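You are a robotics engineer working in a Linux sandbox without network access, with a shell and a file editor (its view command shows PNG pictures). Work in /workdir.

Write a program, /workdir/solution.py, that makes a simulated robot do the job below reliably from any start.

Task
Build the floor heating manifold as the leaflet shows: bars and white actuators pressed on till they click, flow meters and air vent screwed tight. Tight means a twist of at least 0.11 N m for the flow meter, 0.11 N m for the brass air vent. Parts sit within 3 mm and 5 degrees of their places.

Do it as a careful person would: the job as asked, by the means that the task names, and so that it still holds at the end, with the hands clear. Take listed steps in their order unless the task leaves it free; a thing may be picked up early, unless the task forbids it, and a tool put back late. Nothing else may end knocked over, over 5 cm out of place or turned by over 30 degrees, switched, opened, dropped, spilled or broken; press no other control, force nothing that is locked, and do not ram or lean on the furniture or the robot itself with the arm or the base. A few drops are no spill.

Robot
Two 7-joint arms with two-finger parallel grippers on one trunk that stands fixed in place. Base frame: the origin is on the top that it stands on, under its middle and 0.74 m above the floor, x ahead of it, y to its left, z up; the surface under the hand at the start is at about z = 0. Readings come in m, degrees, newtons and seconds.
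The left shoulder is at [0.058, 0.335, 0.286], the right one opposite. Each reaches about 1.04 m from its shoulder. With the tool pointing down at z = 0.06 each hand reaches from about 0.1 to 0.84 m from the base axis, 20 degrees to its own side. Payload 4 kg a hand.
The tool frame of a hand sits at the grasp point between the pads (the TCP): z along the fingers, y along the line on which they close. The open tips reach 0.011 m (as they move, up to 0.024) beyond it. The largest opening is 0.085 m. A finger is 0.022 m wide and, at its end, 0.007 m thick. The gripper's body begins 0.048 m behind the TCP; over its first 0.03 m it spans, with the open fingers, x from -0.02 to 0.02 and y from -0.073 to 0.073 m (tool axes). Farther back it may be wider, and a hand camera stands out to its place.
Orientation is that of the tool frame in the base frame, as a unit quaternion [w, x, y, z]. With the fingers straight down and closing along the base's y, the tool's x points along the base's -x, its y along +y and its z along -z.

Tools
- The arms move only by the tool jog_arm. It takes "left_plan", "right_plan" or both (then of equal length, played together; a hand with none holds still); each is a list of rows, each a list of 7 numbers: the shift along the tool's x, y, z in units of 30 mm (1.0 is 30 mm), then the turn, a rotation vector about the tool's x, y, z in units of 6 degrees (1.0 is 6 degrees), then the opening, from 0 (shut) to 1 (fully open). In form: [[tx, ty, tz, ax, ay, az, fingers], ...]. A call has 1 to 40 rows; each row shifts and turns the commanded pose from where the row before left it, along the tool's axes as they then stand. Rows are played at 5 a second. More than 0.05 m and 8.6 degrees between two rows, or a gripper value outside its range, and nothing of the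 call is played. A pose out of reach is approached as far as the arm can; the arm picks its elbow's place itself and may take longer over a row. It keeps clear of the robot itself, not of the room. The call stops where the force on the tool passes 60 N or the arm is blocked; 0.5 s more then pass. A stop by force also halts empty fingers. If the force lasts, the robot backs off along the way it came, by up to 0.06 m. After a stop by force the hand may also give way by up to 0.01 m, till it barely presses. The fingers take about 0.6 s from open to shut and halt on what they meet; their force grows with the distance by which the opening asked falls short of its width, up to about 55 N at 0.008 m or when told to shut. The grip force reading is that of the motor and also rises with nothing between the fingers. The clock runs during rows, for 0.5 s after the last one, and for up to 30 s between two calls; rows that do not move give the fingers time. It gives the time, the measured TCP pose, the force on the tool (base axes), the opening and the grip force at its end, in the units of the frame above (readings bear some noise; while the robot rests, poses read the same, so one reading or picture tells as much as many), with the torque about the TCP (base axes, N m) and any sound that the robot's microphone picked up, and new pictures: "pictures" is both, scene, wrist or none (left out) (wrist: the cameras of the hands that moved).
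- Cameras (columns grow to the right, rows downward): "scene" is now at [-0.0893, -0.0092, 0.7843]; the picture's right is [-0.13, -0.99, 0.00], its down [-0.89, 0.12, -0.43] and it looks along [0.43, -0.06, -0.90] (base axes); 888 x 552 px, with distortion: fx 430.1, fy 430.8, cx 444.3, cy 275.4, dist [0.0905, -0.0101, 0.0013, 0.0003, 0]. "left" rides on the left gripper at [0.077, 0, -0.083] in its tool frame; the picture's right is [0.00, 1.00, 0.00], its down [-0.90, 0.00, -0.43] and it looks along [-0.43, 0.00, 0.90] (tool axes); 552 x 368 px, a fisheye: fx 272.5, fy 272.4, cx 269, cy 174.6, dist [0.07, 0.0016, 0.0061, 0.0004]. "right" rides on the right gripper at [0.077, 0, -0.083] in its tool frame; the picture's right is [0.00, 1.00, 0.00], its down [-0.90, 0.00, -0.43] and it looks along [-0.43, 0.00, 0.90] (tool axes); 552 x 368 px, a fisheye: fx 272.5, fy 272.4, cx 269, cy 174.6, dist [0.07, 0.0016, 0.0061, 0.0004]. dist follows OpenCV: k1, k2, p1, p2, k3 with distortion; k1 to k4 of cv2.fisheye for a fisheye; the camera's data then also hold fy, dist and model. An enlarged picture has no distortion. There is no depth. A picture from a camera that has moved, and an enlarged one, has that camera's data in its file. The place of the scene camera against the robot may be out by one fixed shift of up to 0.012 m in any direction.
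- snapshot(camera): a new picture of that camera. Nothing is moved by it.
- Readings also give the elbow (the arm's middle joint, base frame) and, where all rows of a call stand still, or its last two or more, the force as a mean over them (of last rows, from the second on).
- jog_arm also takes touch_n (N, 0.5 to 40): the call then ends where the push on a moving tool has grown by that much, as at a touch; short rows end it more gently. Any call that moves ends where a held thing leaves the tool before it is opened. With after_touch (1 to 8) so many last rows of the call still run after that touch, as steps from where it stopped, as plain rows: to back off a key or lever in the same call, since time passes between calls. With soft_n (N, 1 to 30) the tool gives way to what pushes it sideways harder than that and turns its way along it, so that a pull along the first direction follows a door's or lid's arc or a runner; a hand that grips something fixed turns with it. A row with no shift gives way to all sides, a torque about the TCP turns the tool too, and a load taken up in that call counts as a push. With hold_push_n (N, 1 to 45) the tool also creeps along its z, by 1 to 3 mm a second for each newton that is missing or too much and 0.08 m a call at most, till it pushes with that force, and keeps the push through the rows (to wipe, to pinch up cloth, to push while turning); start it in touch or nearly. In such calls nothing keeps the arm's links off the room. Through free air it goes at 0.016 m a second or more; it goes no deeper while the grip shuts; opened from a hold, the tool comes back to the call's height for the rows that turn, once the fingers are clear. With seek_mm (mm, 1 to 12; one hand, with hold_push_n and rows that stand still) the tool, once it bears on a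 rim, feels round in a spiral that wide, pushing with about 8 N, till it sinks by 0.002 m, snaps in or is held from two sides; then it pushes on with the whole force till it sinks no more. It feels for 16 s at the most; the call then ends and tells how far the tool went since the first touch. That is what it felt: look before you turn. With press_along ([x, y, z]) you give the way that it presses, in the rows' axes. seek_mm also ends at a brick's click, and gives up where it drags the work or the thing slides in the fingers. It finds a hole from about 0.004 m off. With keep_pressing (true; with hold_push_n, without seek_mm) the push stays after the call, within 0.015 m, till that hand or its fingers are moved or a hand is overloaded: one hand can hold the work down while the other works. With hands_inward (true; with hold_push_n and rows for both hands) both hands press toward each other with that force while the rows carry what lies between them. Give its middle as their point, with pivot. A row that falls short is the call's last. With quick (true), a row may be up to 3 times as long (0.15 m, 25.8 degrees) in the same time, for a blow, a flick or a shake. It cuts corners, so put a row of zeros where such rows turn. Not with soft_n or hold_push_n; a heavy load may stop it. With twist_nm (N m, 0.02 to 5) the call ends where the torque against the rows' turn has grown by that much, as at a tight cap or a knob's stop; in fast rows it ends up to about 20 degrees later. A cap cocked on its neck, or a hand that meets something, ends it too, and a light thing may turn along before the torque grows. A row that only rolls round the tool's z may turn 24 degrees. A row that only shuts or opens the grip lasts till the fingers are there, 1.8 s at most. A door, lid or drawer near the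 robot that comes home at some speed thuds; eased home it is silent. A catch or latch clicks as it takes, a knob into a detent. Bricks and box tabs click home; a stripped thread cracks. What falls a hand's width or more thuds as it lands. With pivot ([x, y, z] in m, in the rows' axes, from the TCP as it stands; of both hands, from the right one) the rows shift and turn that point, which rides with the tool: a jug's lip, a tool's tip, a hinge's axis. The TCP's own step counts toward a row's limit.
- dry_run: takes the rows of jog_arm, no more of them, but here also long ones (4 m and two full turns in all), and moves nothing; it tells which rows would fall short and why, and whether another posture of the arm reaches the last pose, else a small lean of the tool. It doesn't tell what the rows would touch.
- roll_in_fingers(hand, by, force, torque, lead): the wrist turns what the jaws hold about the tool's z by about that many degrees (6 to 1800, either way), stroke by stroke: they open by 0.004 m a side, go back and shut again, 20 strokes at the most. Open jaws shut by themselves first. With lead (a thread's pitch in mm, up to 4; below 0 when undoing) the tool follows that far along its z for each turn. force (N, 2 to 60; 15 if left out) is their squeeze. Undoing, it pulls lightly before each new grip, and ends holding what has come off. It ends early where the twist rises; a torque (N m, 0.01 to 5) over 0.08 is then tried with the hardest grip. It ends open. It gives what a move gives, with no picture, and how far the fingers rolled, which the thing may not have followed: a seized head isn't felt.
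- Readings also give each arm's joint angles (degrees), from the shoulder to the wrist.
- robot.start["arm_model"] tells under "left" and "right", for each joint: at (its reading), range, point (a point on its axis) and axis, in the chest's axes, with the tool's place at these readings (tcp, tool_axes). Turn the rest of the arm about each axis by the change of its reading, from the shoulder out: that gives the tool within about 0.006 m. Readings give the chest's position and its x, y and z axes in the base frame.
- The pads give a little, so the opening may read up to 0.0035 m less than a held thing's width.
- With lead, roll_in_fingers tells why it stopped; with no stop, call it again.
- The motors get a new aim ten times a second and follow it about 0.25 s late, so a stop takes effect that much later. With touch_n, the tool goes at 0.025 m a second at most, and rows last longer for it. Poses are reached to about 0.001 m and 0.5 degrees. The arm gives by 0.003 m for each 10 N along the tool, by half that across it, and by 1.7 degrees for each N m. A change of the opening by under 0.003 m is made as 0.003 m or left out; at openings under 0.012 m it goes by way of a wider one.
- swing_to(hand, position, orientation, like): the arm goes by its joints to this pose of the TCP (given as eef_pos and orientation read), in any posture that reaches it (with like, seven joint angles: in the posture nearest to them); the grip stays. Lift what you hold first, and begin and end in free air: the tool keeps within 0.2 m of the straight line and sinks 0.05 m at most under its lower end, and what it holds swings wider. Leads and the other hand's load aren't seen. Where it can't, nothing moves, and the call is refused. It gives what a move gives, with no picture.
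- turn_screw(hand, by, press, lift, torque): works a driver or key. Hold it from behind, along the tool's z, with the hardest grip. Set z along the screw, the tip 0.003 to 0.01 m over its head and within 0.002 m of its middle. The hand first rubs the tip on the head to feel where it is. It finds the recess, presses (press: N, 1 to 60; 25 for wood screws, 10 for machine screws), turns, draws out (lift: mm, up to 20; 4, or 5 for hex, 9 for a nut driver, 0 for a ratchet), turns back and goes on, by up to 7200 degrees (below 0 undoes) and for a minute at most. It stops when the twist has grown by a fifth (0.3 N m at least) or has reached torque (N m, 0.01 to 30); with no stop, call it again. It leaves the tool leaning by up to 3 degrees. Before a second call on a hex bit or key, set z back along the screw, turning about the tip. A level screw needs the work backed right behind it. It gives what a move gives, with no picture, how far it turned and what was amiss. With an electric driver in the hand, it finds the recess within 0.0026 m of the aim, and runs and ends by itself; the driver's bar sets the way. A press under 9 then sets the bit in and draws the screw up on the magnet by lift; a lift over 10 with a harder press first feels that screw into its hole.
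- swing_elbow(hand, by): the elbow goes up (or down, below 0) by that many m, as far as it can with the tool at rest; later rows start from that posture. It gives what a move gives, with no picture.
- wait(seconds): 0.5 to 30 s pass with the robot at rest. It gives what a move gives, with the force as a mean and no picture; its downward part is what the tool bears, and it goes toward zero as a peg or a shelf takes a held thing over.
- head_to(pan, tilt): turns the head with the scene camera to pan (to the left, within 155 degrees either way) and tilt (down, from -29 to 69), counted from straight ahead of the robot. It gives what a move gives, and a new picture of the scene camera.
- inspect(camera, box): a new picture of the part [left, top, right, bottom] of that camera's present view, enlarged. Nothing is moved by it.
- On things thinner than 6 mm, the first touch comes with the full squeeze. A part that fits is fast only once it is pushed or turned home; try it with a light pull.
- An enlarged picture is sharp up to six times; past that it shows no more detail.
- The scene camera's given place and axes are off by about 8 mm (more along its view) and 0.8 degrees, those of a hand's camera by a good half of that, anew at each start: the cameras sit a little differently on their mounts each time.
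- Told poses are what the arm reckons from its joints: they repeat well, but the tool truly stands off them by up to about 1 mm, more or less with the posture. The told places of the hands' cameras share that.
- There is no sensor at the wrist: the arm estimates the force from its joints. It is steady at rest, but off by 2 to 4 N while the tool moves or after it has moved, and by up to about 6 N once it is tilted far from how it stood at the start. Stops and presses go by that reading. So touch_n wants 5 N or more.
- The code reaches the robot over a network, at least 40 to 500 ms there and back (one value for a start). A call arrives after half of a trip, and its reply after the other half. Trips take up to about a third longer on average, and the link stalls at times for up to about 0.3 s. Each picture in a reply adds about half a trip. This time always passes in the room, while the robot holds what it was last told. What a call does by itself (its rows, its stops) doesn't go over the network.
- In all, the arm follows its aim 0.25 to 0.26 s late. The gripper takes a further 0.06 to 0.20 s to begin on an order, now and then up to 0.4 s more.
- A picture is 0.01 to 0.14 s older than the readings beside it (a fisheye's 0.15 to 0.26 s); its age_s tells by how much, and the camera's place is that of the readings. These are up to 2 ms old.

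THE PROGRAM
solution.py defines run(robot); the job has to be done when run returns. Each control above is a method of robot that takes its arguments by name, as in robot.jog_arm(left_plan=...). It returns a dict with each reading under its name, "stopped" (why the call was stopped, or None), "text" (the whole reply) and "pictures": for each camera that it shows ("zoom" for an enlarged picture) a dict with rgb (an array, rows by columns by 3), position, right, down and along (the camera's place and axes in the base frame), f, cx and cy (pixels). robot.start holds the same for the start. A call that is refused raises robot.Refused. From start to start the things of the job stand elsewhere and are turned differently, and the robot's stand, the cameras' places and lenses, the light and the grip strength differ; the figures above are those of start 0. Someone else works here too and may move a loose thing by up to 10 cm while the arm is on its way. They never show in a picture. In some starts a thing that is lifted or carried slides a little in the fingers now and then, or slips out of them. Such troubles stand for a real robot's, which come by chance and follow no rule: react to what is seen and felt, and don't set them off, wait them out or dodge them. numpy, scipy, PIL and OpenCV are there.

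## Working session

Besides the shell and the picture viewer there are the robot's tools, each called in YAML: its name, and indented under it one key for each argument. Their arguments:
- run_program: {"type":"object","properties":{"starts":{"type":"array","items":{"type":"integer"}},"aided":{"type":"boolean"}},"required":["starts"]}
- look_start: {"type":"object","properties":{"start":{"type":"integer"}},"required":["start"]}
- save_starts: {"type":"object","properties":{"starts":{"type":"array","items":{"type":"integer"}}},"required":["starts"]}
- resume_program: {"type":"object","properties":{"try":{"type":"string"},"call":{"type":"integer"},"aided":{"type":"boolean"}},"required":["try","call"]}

Start 0 reads:
time_s: 0.0
left_eef_pos: [0.3406, 0.5261, 0.3671]
left_orientation: [0.0, 0.0, 1.0, 0.0]
left_wrist_force: [0.0, 0.0, 0.0]
left_ft_torque: [0.0, 0.0, 0.0]
left_grip_width: 0.0851
left_gripper_force: 0.0
left_joint angles: [-20.1, 3.7, 16.4, 91.7, -1.1, 84.7, -143.4]
left_elbow: [0.0849, 0.345, 0.7062]
right_eef_pos: [0.3741, 0.0421, 0.3511]
right_orientation: [-0.001, 0.001, 1.0, 0.0]
right_wrist_force: [0.0, 0.0, 0.0]
right_ft_torque: [0.0, 0.0, 0.0]
right_grip_width: 0.0851
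right_gripper_force: 0.1
right_joint angles: [52.5, 24.2, 4.9, 67.5, -2.0, 88.5, 131.9]
right_elbow: [0.1689, -0.1959, 0.669]
chest position: [-0.0, -0.0001, 0.2858]
chest axes: [[1.0, -0.0002, 0.0], [0.0002, 1.0, 0.0], [0.0, 0.0, 1.0]]
head pan, tilt: [-7.4, 64.3]
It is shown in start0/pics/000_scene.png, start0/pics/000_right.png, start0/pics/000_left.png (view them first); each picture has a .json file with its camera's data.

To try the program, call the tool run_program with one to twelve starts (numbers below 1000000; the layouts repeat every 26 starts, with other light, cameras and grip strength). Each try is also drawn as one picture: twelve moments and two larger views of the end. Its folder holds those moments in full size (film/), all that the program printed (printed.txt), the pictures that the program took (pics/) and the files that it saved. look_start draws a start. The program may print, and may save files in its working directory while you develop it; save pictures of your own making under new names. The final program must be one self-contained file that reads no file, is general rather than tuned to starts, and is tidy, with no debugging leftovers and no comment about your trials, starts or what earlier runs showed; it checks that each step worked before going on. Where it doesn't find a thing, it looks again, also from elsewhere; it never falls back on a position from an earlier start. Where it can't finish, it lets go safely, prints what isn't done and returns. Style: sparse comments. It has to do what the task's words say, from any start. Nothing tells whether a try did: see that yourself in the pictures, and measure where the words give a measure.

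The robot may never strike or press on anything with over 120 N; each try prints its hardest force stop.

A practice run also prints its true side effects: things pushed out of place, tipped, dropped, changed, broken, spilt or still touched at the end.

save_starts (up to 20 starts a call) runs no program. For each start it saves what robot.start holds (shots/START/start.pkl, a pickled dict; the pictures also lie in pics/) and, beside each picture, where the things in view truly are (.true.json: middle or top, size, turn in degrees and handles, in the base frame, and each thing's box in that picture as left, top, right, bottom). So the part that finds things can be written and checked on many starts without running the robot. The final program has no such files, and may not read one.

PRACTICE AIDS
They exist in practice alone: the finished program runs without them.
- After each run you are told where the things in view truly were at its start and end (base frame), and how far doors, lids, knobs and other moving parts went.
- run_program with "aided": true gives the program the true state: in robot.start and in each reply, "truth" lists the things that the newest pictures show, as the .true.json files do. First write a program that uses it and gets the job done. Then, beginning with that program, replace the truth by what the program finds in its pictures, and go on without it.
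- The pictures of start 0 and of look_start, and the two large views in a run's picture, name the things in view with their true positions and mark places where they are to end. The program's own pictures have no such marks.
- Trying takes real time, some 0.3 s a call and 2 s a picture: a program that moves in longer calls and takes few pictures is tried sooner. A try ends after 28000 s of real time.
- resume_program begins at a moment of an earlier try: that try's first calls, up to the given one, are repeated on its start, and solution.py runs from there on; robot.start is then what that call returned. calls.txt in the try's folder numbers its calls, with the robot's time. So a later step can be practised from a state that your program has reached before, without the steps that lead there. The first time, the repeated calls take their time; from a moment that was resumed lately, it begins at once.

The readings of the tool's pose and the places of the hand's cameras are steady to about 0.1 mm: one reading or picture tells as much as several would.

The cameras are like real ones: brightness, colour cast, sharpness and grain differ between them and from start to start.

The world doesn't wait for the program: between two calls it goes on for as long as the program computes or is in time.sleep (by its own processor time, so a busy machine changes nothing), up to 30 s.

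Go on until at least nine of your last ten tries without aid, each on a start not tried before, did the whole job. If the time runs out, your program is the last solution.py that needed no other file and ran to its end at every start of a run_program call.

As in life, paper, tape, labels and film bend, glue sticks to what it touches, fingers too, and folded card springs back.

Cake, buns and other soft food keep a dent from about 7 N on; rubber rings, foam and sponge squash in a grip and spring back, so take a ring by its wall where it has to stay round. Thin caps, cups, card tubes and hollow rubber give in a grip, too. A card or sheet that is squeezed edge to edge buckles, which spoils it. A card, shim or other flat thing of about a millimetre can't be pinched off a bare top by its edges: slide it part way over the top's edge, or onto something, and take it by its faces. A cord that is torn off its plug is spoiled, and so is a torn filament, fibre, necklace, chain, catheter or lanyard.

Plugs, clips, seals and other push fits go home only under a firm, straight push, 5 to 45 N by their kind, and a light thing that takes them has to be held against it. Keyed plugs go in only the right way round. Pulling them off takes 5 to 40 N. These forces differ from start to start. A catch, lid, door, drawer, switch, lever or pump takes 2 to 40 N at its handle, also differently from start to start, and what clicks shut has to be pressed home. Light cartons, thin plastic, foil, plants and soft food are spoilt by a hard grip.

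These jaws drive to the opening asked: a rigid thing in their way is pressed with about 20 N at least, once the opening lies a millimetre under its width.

```bash
cd /workdir; ls -laR . | head -50; cat start0/pics/*.json; nproc; free -g; python3 -c "import cv2, numpy, scipy; print(cv2.__version__, numpy.__version__, scipy.__version__)"; pip list 2>/dev/null
```

```text
.:
total 16
drwxr-xr-x  4 agent agent 4096 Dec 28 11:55 .
drwxr-xr-x 22 root  root  4096 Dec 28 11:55 ..
drwxr-xr-x  2 agent agent 4096 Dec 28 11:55 pics
drwxr-xr-x  3 agent agent 4096 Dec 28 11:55 start0

./pics:
total 8
drwxr-xr-x 2 agent agent 4096 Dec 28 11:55 .
drwxr-xr-x 4 agent agent 4096 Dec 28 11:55 ..

./start0:
total 12
drwxr-xr-x 3 agent agent 4096 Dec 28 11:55 .
drwxr-xr-x 4 agent agent 4096 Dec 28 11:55 ..
drwxr-xr-x 2 agent agent 4096 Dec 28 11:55 pics

./start0/pics:
total 1272
drwxr-xr-x 2 agent agent   4096 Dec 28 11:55 .
drwxr-xr-x 3 agent agent   4096 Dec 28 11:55 ..
-rw-r--r-- 1 agent agent    268 Jan  1  1970 000_left.json
-rw-r--r-- 1 agent agent 290189 Jan  1  1970 000_left.png
-rw-r--r-- 1 agent agent    268 Jan  1  1970 000_right.json
-rw-r--r-- 1 agent agent 346225 Jan  1  1970 000_right.png
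-rw-r--r-- 1 agent agent    277 Jan  1  1970 000_scene.json
-rw-r--r-- 1 agent agent 640102 Jan  1  1970 000_scene.png
{"position": [0.2642, 0.5269, 0.4491], "right": [0.0005, 1.0, -0.0016], "down": [0.9031, 0.0002, 0.4295], "along": [0.4295, -0.0016, -0.9031], "f": 272.5, "cx": 269.0, "cy": 174.6, "fy": 272.4, "dist": [0.07, 0.0016, 0.0061, 0.0004], "model": "fisheye", "age_s": 0.25}{"position": [0.2973, 0.041, 0.4343], "right": [0.001, 1.0, -0.0009], "down": [0.9035, -0.0006, 0.4287], "along": [0.4287, -0.0013, -0.9035], "f": 272.5, "cx": 269.0, "cy": 174.6, "fy": 272.4, "dist": [0.07, 0.0016, 0.0061, 0.0004], "model": "fisheye", "age_s": 0.225}{"position": [-0.0893, -0.0092, 0.7843], "right": [-0.1295, -0.9916, 0.0], "down": [-0.8935, 0.1167, -0.4337], "along": [0.43, -0.0561, -0.9011], "f": 430.1, "cx": 444.3, "cy": 275.4, "fy": 430.8, "dist": [0.0905, -0.0101, 0.0013, 0.0003, 0], "model": "radial", "age_s": 0.019}2
               total        used        free      shared  buff/cache   available
Mem:               3           0           3           0           0           3
Swap:              0           0           0
4.12.0 2.3.5 1.16.1
```

View /workdir/start0/pics/000_scene.png

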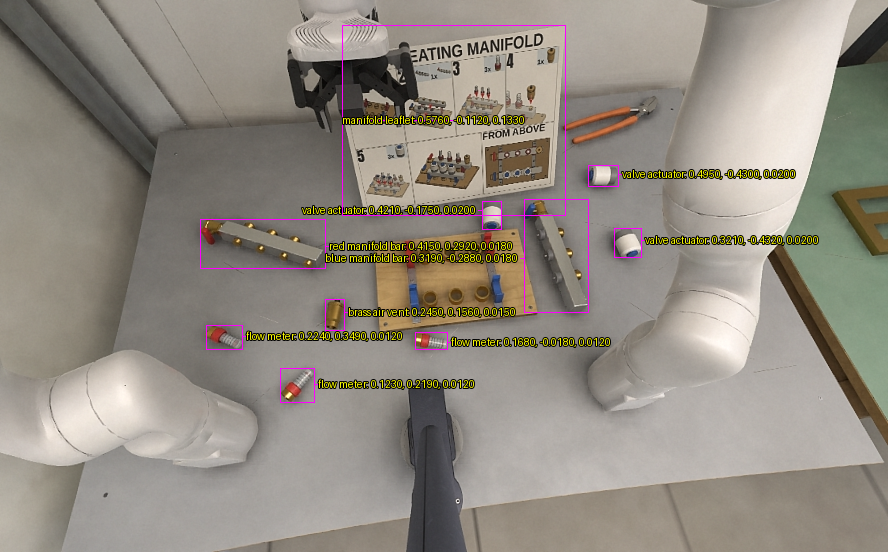

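View /workdir/start0/pics/000_right.png

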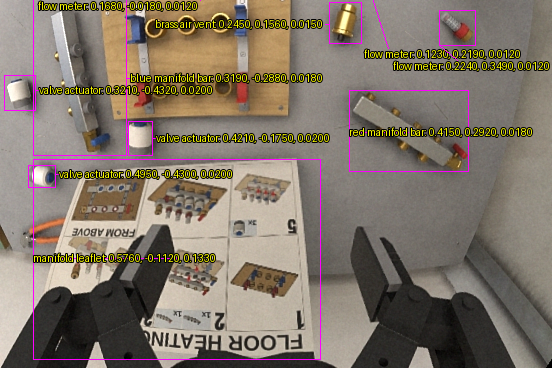

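View /workdir/start0/pics/000_left.png

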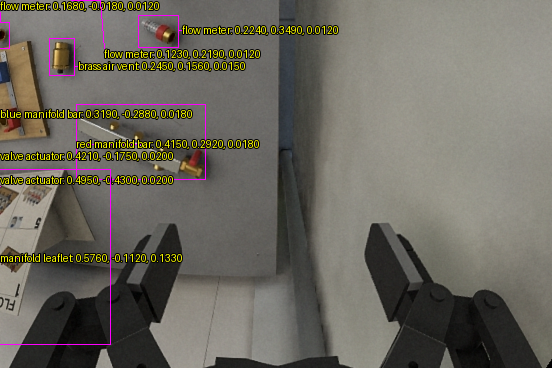

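save_starts:
  starts: [0,1,2,3,4,5,6,7,8,9,10,11,12]

```text
shots/0: start.pkl, pics/000_scene.true.json, pics/000_right.true.json, pics/000_left.true.json
shots/1: start.pkl, pics/000_scene.true.json, pics/000_right.true.json, pics/000_left.true.json
shots/2: start.pkl, pics/000_scene.true.json, pics/000_right.true.json, pics/000_left.true.json
shots/3: start.pkl, pics/000_scene.true.json, pics/000_right.true.json, pics/000_left.true.json
shots/4: start.pkl, pics/000_scene.true.json, pics/000_right.true.json, pics/000_left.true.json
shots/5: start.pkl, pics/000_scene.true.json, pics/000_right.true.json, pics/000_left.true.json
shots/6: start.pkl, pics/000_scene.true.json, pics/000_right.true.json, pics/000_left.true.json
shots/7: start.pkl, pics/000_scene.true.json, pics/000_right.true.json, pics/000_left.true.json
shots/8: start.pkl, pics/000_scene.true.json, pics/000_right.true.json, pics/000_left.true.json
shots/9: start.pkl, pics/000_scene.true.json, pics/000_right.true.json, pics/000_left.true.json
shots/10: start.pkl, pics/000_scene.true.json, pics/000_right.true.json, pics/000_left.true.json
shots/11: start.pkl, pics/000_scene.true.json, pics/000_right.true.json, pics/000_left.true.json
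shots/12: start.pkl, pics/000_scene.true.json, pics/000_right.true.json, pics/000_left.true.json
```

```bash
cd /workdir; ls -R shots | head -40; cat shots/0/pics/*scene*.true.json
```

```text
shots:
0
1
10
11
12
2
3
4
5
6
7
8
9

shots/0:
pics
start.pkl

shots/0/pics:
000_left.json
000_left.png
000_left.true.json
000_right.json
000_right.png
000_right.true.json
000_scene.json
000_scene.png
000_scene.true.json

shots/1:
pics
start.pkl

shots/1/pics:
000_left.json
000_left.png
000_left.true.json
000_right.json
000_right.png
{"time_s": 0.0, "things": [{"name": "red manifold bar", "centre": [0.415, 0.292, 0.018], "size": [0.248, 0.042, 0.06], "yaw": -116.0, "tilt": 80, "foot_top_z": [-0.008, 0.043], "box": [200, 219, 325, 268]}, {"name": "blue manifold bar", "centre": [0.319, -0.288, 0.018], "size": [0.248, 0.042, 0.06], "yaw": -175.0, "tilt": 80, "foot_top_z": [-0.008, 0.043], "box": [524, 199, 588, 312]}, {"name": "flow meter", "centre": [0.168, -0.018, 0.012], "size": [0.025, 0.025, 0.058], "yaw": -105.0, "tilt": 98, "foot_top_z": [-0.005, 0.028], "box": [415, 332, 447, 349]}, {"name": "valve actuator", "centre": [0.321, -0.432, 0.02], "size": [0.04, 0.04, 0.052], "yaw": 5.0, "tilt": 90, "foot_top_z": [0.0, 0.04], "box": [614, 228, 641, 257]}, {"name": "flow meter", "centre": [0.123, 0.219, 0.012], "size": [0.025, 0.025, 0.058], "yaw": -42.0, "tilt": 98, "foot_top_z": [-0.005, 0.028], "box": [280, 368, 314, 402]}, {"name": "valve actuator", "centre": [0.495, -0.43, 0.02], "size": [0.04, 0.04, 0.052], "yaw": -100.0, "tilt": 90, "foot_top_z": [0.0, 0.04], "box": [588, 165, 618, 186]}, {"name": "flow meter", "centre": [0.224, 0.349, 0.012], "size": [0.025, 0.025, 0.058], "yaw": -121.0, "tilt": 98, "foot_top_z": [-0.005, 0.028], "box": [206, 325, 242, 349]}, {"name": "valve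 actuator", "centre": [0.421, -0.175, 0.02], "size": [0.04, 0.04, 0.052], "yaw": 80.0, "tilt": 90, "foot_top_z": [-0.006, 0.046], "box": [482, 201, 501, 229]}, {"name": "brass air vent", "centre": [0.245, 0.156, 0.015], "size": [0.031, 0.031, 0.055], "yaw": 167.0, "tilt": 88, "foot_top_z": [-0.001, 0.032], "box": [325, 299, 344, 330]}, {"name": "manifold leaflet", "centre": [0.576, -0.112, 0.133], "size": [0.42, 0.193, 0.265], "yaw": -86.0, "tilt": 0, "foot_top_z": [0.0, 0.265], "box": [342, 25, 565, 215]}]}
```

save_starts:
  starts: [13,14,15,16,17,18,19,20,21,22,23,24,25]

```text
shots/13: start.pkl, pics/000_scene.true.json, pics/000_right.true.json, pics/000_left.true.json
shots/14: start.pkl, pics/000_scene.true.json, pics/000_right.true.json, pics/000_left.true.json
shots/15: start.pkl, pics/000_scene.true.json, pics/000_right.true.json, pics/000_left.true.json
shots/16: start.pkl, pics/000_scene.true.json, pics/000_right.true.json, pics/000_left.true.json
shots/17: start.pkl, pics/000_scene.true.json, pics/000_right.true.json, pics/000_left.true.json
shots/18: start.pkl, pics/000_scene.true.json, pics/000_right.true.json, pics/000_left.true.json
shots/19: start.pkl, pics/000_scene.true.json, pics/000_right.true.json, pics/000_left.true.json
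shots/20: start.pkl, pics/000_scene.true.json, pics/000_right.true.json, pics/000_left.true.json
shots/21: start.pkl, pics/000_scene.true.json, pics/000_right.true.json, pics/000_left.true.json
shots/22: start.pkl, pics/000_scene.true.json, pics/000_right.true.json, pics/000_left.true.json
shots/23: start.pkl, pics/000_scene.true.json, pics/000_right.true.json, pics/000_left.true.json
shots/24: start.pkl, pics/000_scene.true.json, pics/000_right.true.json, pics/000_left.true.json
shots/25: start.pkl, pics/000_scene.true.json, pics/000_right.true.json, pics/000_left.true.json
```

```bash
cd /workdir; mkdir -p tmp; cat > tmp/mont.py <<'E'
import sys,cv2,numpy as np
out=sys.argv[1]; cols=int(sys.argv[2]); fs=sys.argv[3:]
ims=[cv2.imread(f) for f in fs]
h=max(i.shape[0] for i in ims); w=max(i.shape[1] for i in ims)
rows=(len(ims)+cols-1)//cols
M=np.zeros((rows*h,cols*w,3),np.uint8)
for k,i in enumerate(ims):
    M[k//cols*h:k//cols*h+i.shape[0],k%cols*w:k%cols*w+i.shape[1]]=i
    cv2.putText(M,fs[k][-32:],(k%cols*w+3,k//cols*h+12),0,0.4,(0,0,255),1)
cv2.imwrite(out,M)
E
python3 tmp/mont.py tmp/m.png 2 shots/{0,1,2,3,4,5}/pics/000_scene.png
python3 tmp/mont.py tmp/m2.png 2 shots/{6,7,8,9,10,11}/pics/000_scene.png
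python3 -c "
import pickle
d=pickle.load(open('shots/0/start.pkl','rb'))
for k,v in d.items():
    if k!='pictures': print(k,':',v)
print({k:{a:b for a,b in v.items() if a!='rgb'} for k,v in d['pictures'].items()})
"
```

```text
stopped : None
text : time_s: 0.0
left_eef_pos: [0.3406, 0.5261, 0.3671]
left_orientation: [0.0, 0.0, 1.0, 0.0]
left_wrist_force: [0.0, 0.0, 0.0]
left_ft_torque: [0.0, 0.0, 0.0]
left_grip_width: 0.0851
left_gripper_force: 0.0
left_joint angles: [-20.1, 3.7, 16.4, 91.7, -1.1, 84.7, -143.4]
left_elbow: [0.0849, 0.345, 0.7062]
right_eef_pos: [0.3741, 0.0421, 0.3511]
right_orientation: [-0.001, 0.001, 1.0, 0.0]
right_wrist_force: [0.0, 0.0, 0.0]
right_ft_torque: [0.0, 0.0, 0.0]
right_grip_width: 0.0851
right_gripper_force: 0.1
right_joint angles: [52.5, 24.2, 4.9, 67.5, -2.0, 88.5, 131.9]
right_elbow: [0.1689, -0.1959, 0.669]
chest position: [-0.0, -0.0001, 0.2858]
chest axes: [[1.0, -0.0002, 0.0], [0.0002, 1.0, 0.0], [0.0, 0.0, 1.0]]
head pan, tilt: [-7.4, 64.3]
time_s : 0.0
left_eef_pos : [0.3406, 0.5261, 0.3671]
left_orientation : [0.0, 0.0, 1.0, 0.0]
left_wrist_force : [0.0, 0.0, 0.0]
left_ft_torque : [0.0, 0.0, 0.0]
left_grip_width : 0.0851
left_gripper_force : 0.0
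left_joint angles : [-20.1, 3.7, 16.4, 91.7, -1.1, 84.7, -143.4]
left_elbow : [0.0849, 0.345, 0.7062]
right_eef_pos : [0.3741, 0.0421, 0.3511]
right_orientation : [-0.001, 0.001, 1.0, 0.0]
right_wrist_force : [0.0, 0.0, 0.0]
right_ft_torque : [0.0, 0.0, 0.0]
right_grip_width : 0.0851
right_gripper_force : 0.1
right_joint angles : [52.5, 24.2, 4.9, 67.5, -2.0, 88.5, 131.9]
right_elbow : [0.1689, -0.1959, 0.669]
chest position : [-0.0, -0.0001, 0.2858]
chest axes : [[1.0, -0.0002, 0.0], [0.0002, 1.0, 0.0], [0.0, 0.0, 1.0]]
head pan, tilt : [-7.4, 64.3]
arm_model : {'left': {'at': [-20.13, 3.7, 16.4, 91.74, -1.06, 84.73, -143.39], 'range': [[-175.0, 175.0], [-126.0, 126.0], [-175.0, 175.0], [2.0, 145.0], [-175.0, 175.0], [-117.0, 117.0], [-175.0, 175.0]], 'point': [[0.06, 0.33, -0.1283], [0.0582, 0.335, 0.0], [0.0687, 0.3457, 0.21], [0.0852, 0.3452, 0.4198], [0.2557, 0.4638, 0.4005], [0.3405, 0.5266, 0.3907], [0.3406, 0.5264, 0.2232]], 'axis': [[0.0, 0.0, -1.0], [-0.3441, 0.9389, 0.0], [0.0606, 0.0222, 0.9979], [-0.5946, 0.8038, 0.0182], [0.7995, 0.5935, -0.0922], [-0.5961, 0.8029, -0.0002], [-0.0001, -0.0004, -1.0]], 'slides': [False, False, False, False, False, False, False], 'tcp': [0.3405, 0.5263, 0.0812], 'tool_axes': [[-1.0, 0.0004, 0.0001], [0.0004, 1.0, -0.0004], [-0.0001, -0.0004, -1.0]]}, 'right': {'at': [52.55, 24.17, 4.86, 67.47, -2.03, 88.46, 131.89], 'range': [[-175.0, 175.0], [-126.0, 126.0], [-175.0, 175.0], [2.0, 145.0], [-175.0, 175.0], [-117.0, 117.0], [-175.0, 175.0]], 'point': [[0.06, -0.33, -0.1283], [0.0643, -0.3333, 0.0], [0.1217, -0.2688, 0.192], [0.1694, -0.1961, 0.3837], [0.3039, -0.0369, 0.3777], [0.3745, 0.042, 0.3748], [0.3742, 0.0421, 0.2074]], 'axis': [[0.0, 0.0, 1.0], [-0.7939, 0.6081, 0.0], [-0.249, -0.3251, -0.9123], [-0.744, 0.6672, -0.0347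], [-0.6681, -0.7436, 0.0274], [-0.7438, 0.6684, 0.0007], [0.0009, -0.0001, 1.0]], 'slides': [False, False, False, False, False, False, False], 'tcp': [0.3741, 0.0422, 0.0653], 'tool_axes': [[-1.0, 0.0009, 0.0009], [0.0009, 1.0, 0.0001], [-0.0009, 0.0001, -1.0]]}}
{'scene': {'position': array([-0.0893, -0.0092,  0.7843]), 'right': array([-0.1295, -0.9916,  0.    ]), 'down': array([-0.8935,  0.1167, -0.4337]), 'along': array([ 0.43  , -0.0561, -0.9011]), 'f': 430.1, 'cx': 444.3, 'cy': 275.4, 'fy': 430.8, 'dist': array([ 0.0905, -0.0101,  0.0013,  0.0003,  0.    ]), 'model': 'radial', 'age_s': 0.019}, 'right': {'position': array([0.2973, 0.041 , 0.4343]), 'right': array([ 1.e-03,  1.e+00, -9.e-04]), 'down': array([ 9.035e-01, -6.000e-04,  4.287e-01]), 'along': array([ 0.4287, -0.0013, -0.9035]), 'f': 272.5, 'cx': 269.0, 'cy': 174.6, 'fy': 272.4, 'dist': array([0.07  , 0.0016, 0.0061, 0.0004]), 'model': 'fisheye', 'age_s': 0.225}, 'left': {'position': array([0.2642, 0.5269, 0.4491]), 'right': array([ 5.0e-04,  1.0e+00, -1.6e-03]), 'down': array([9.031e-01, 2.000e-04, 4.295e-01]), 'along': array([ 0.4295, -0.0016, -0.9031]), 'f': 272.5, 'cx': 269.0, 'cy': 174.6, 'fy': 272.4, 'dist': array([0.07  , 0.0016, 0.0061, 0.0004]), 'model': 'fisheye', 'age_s': 0.25}}
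```

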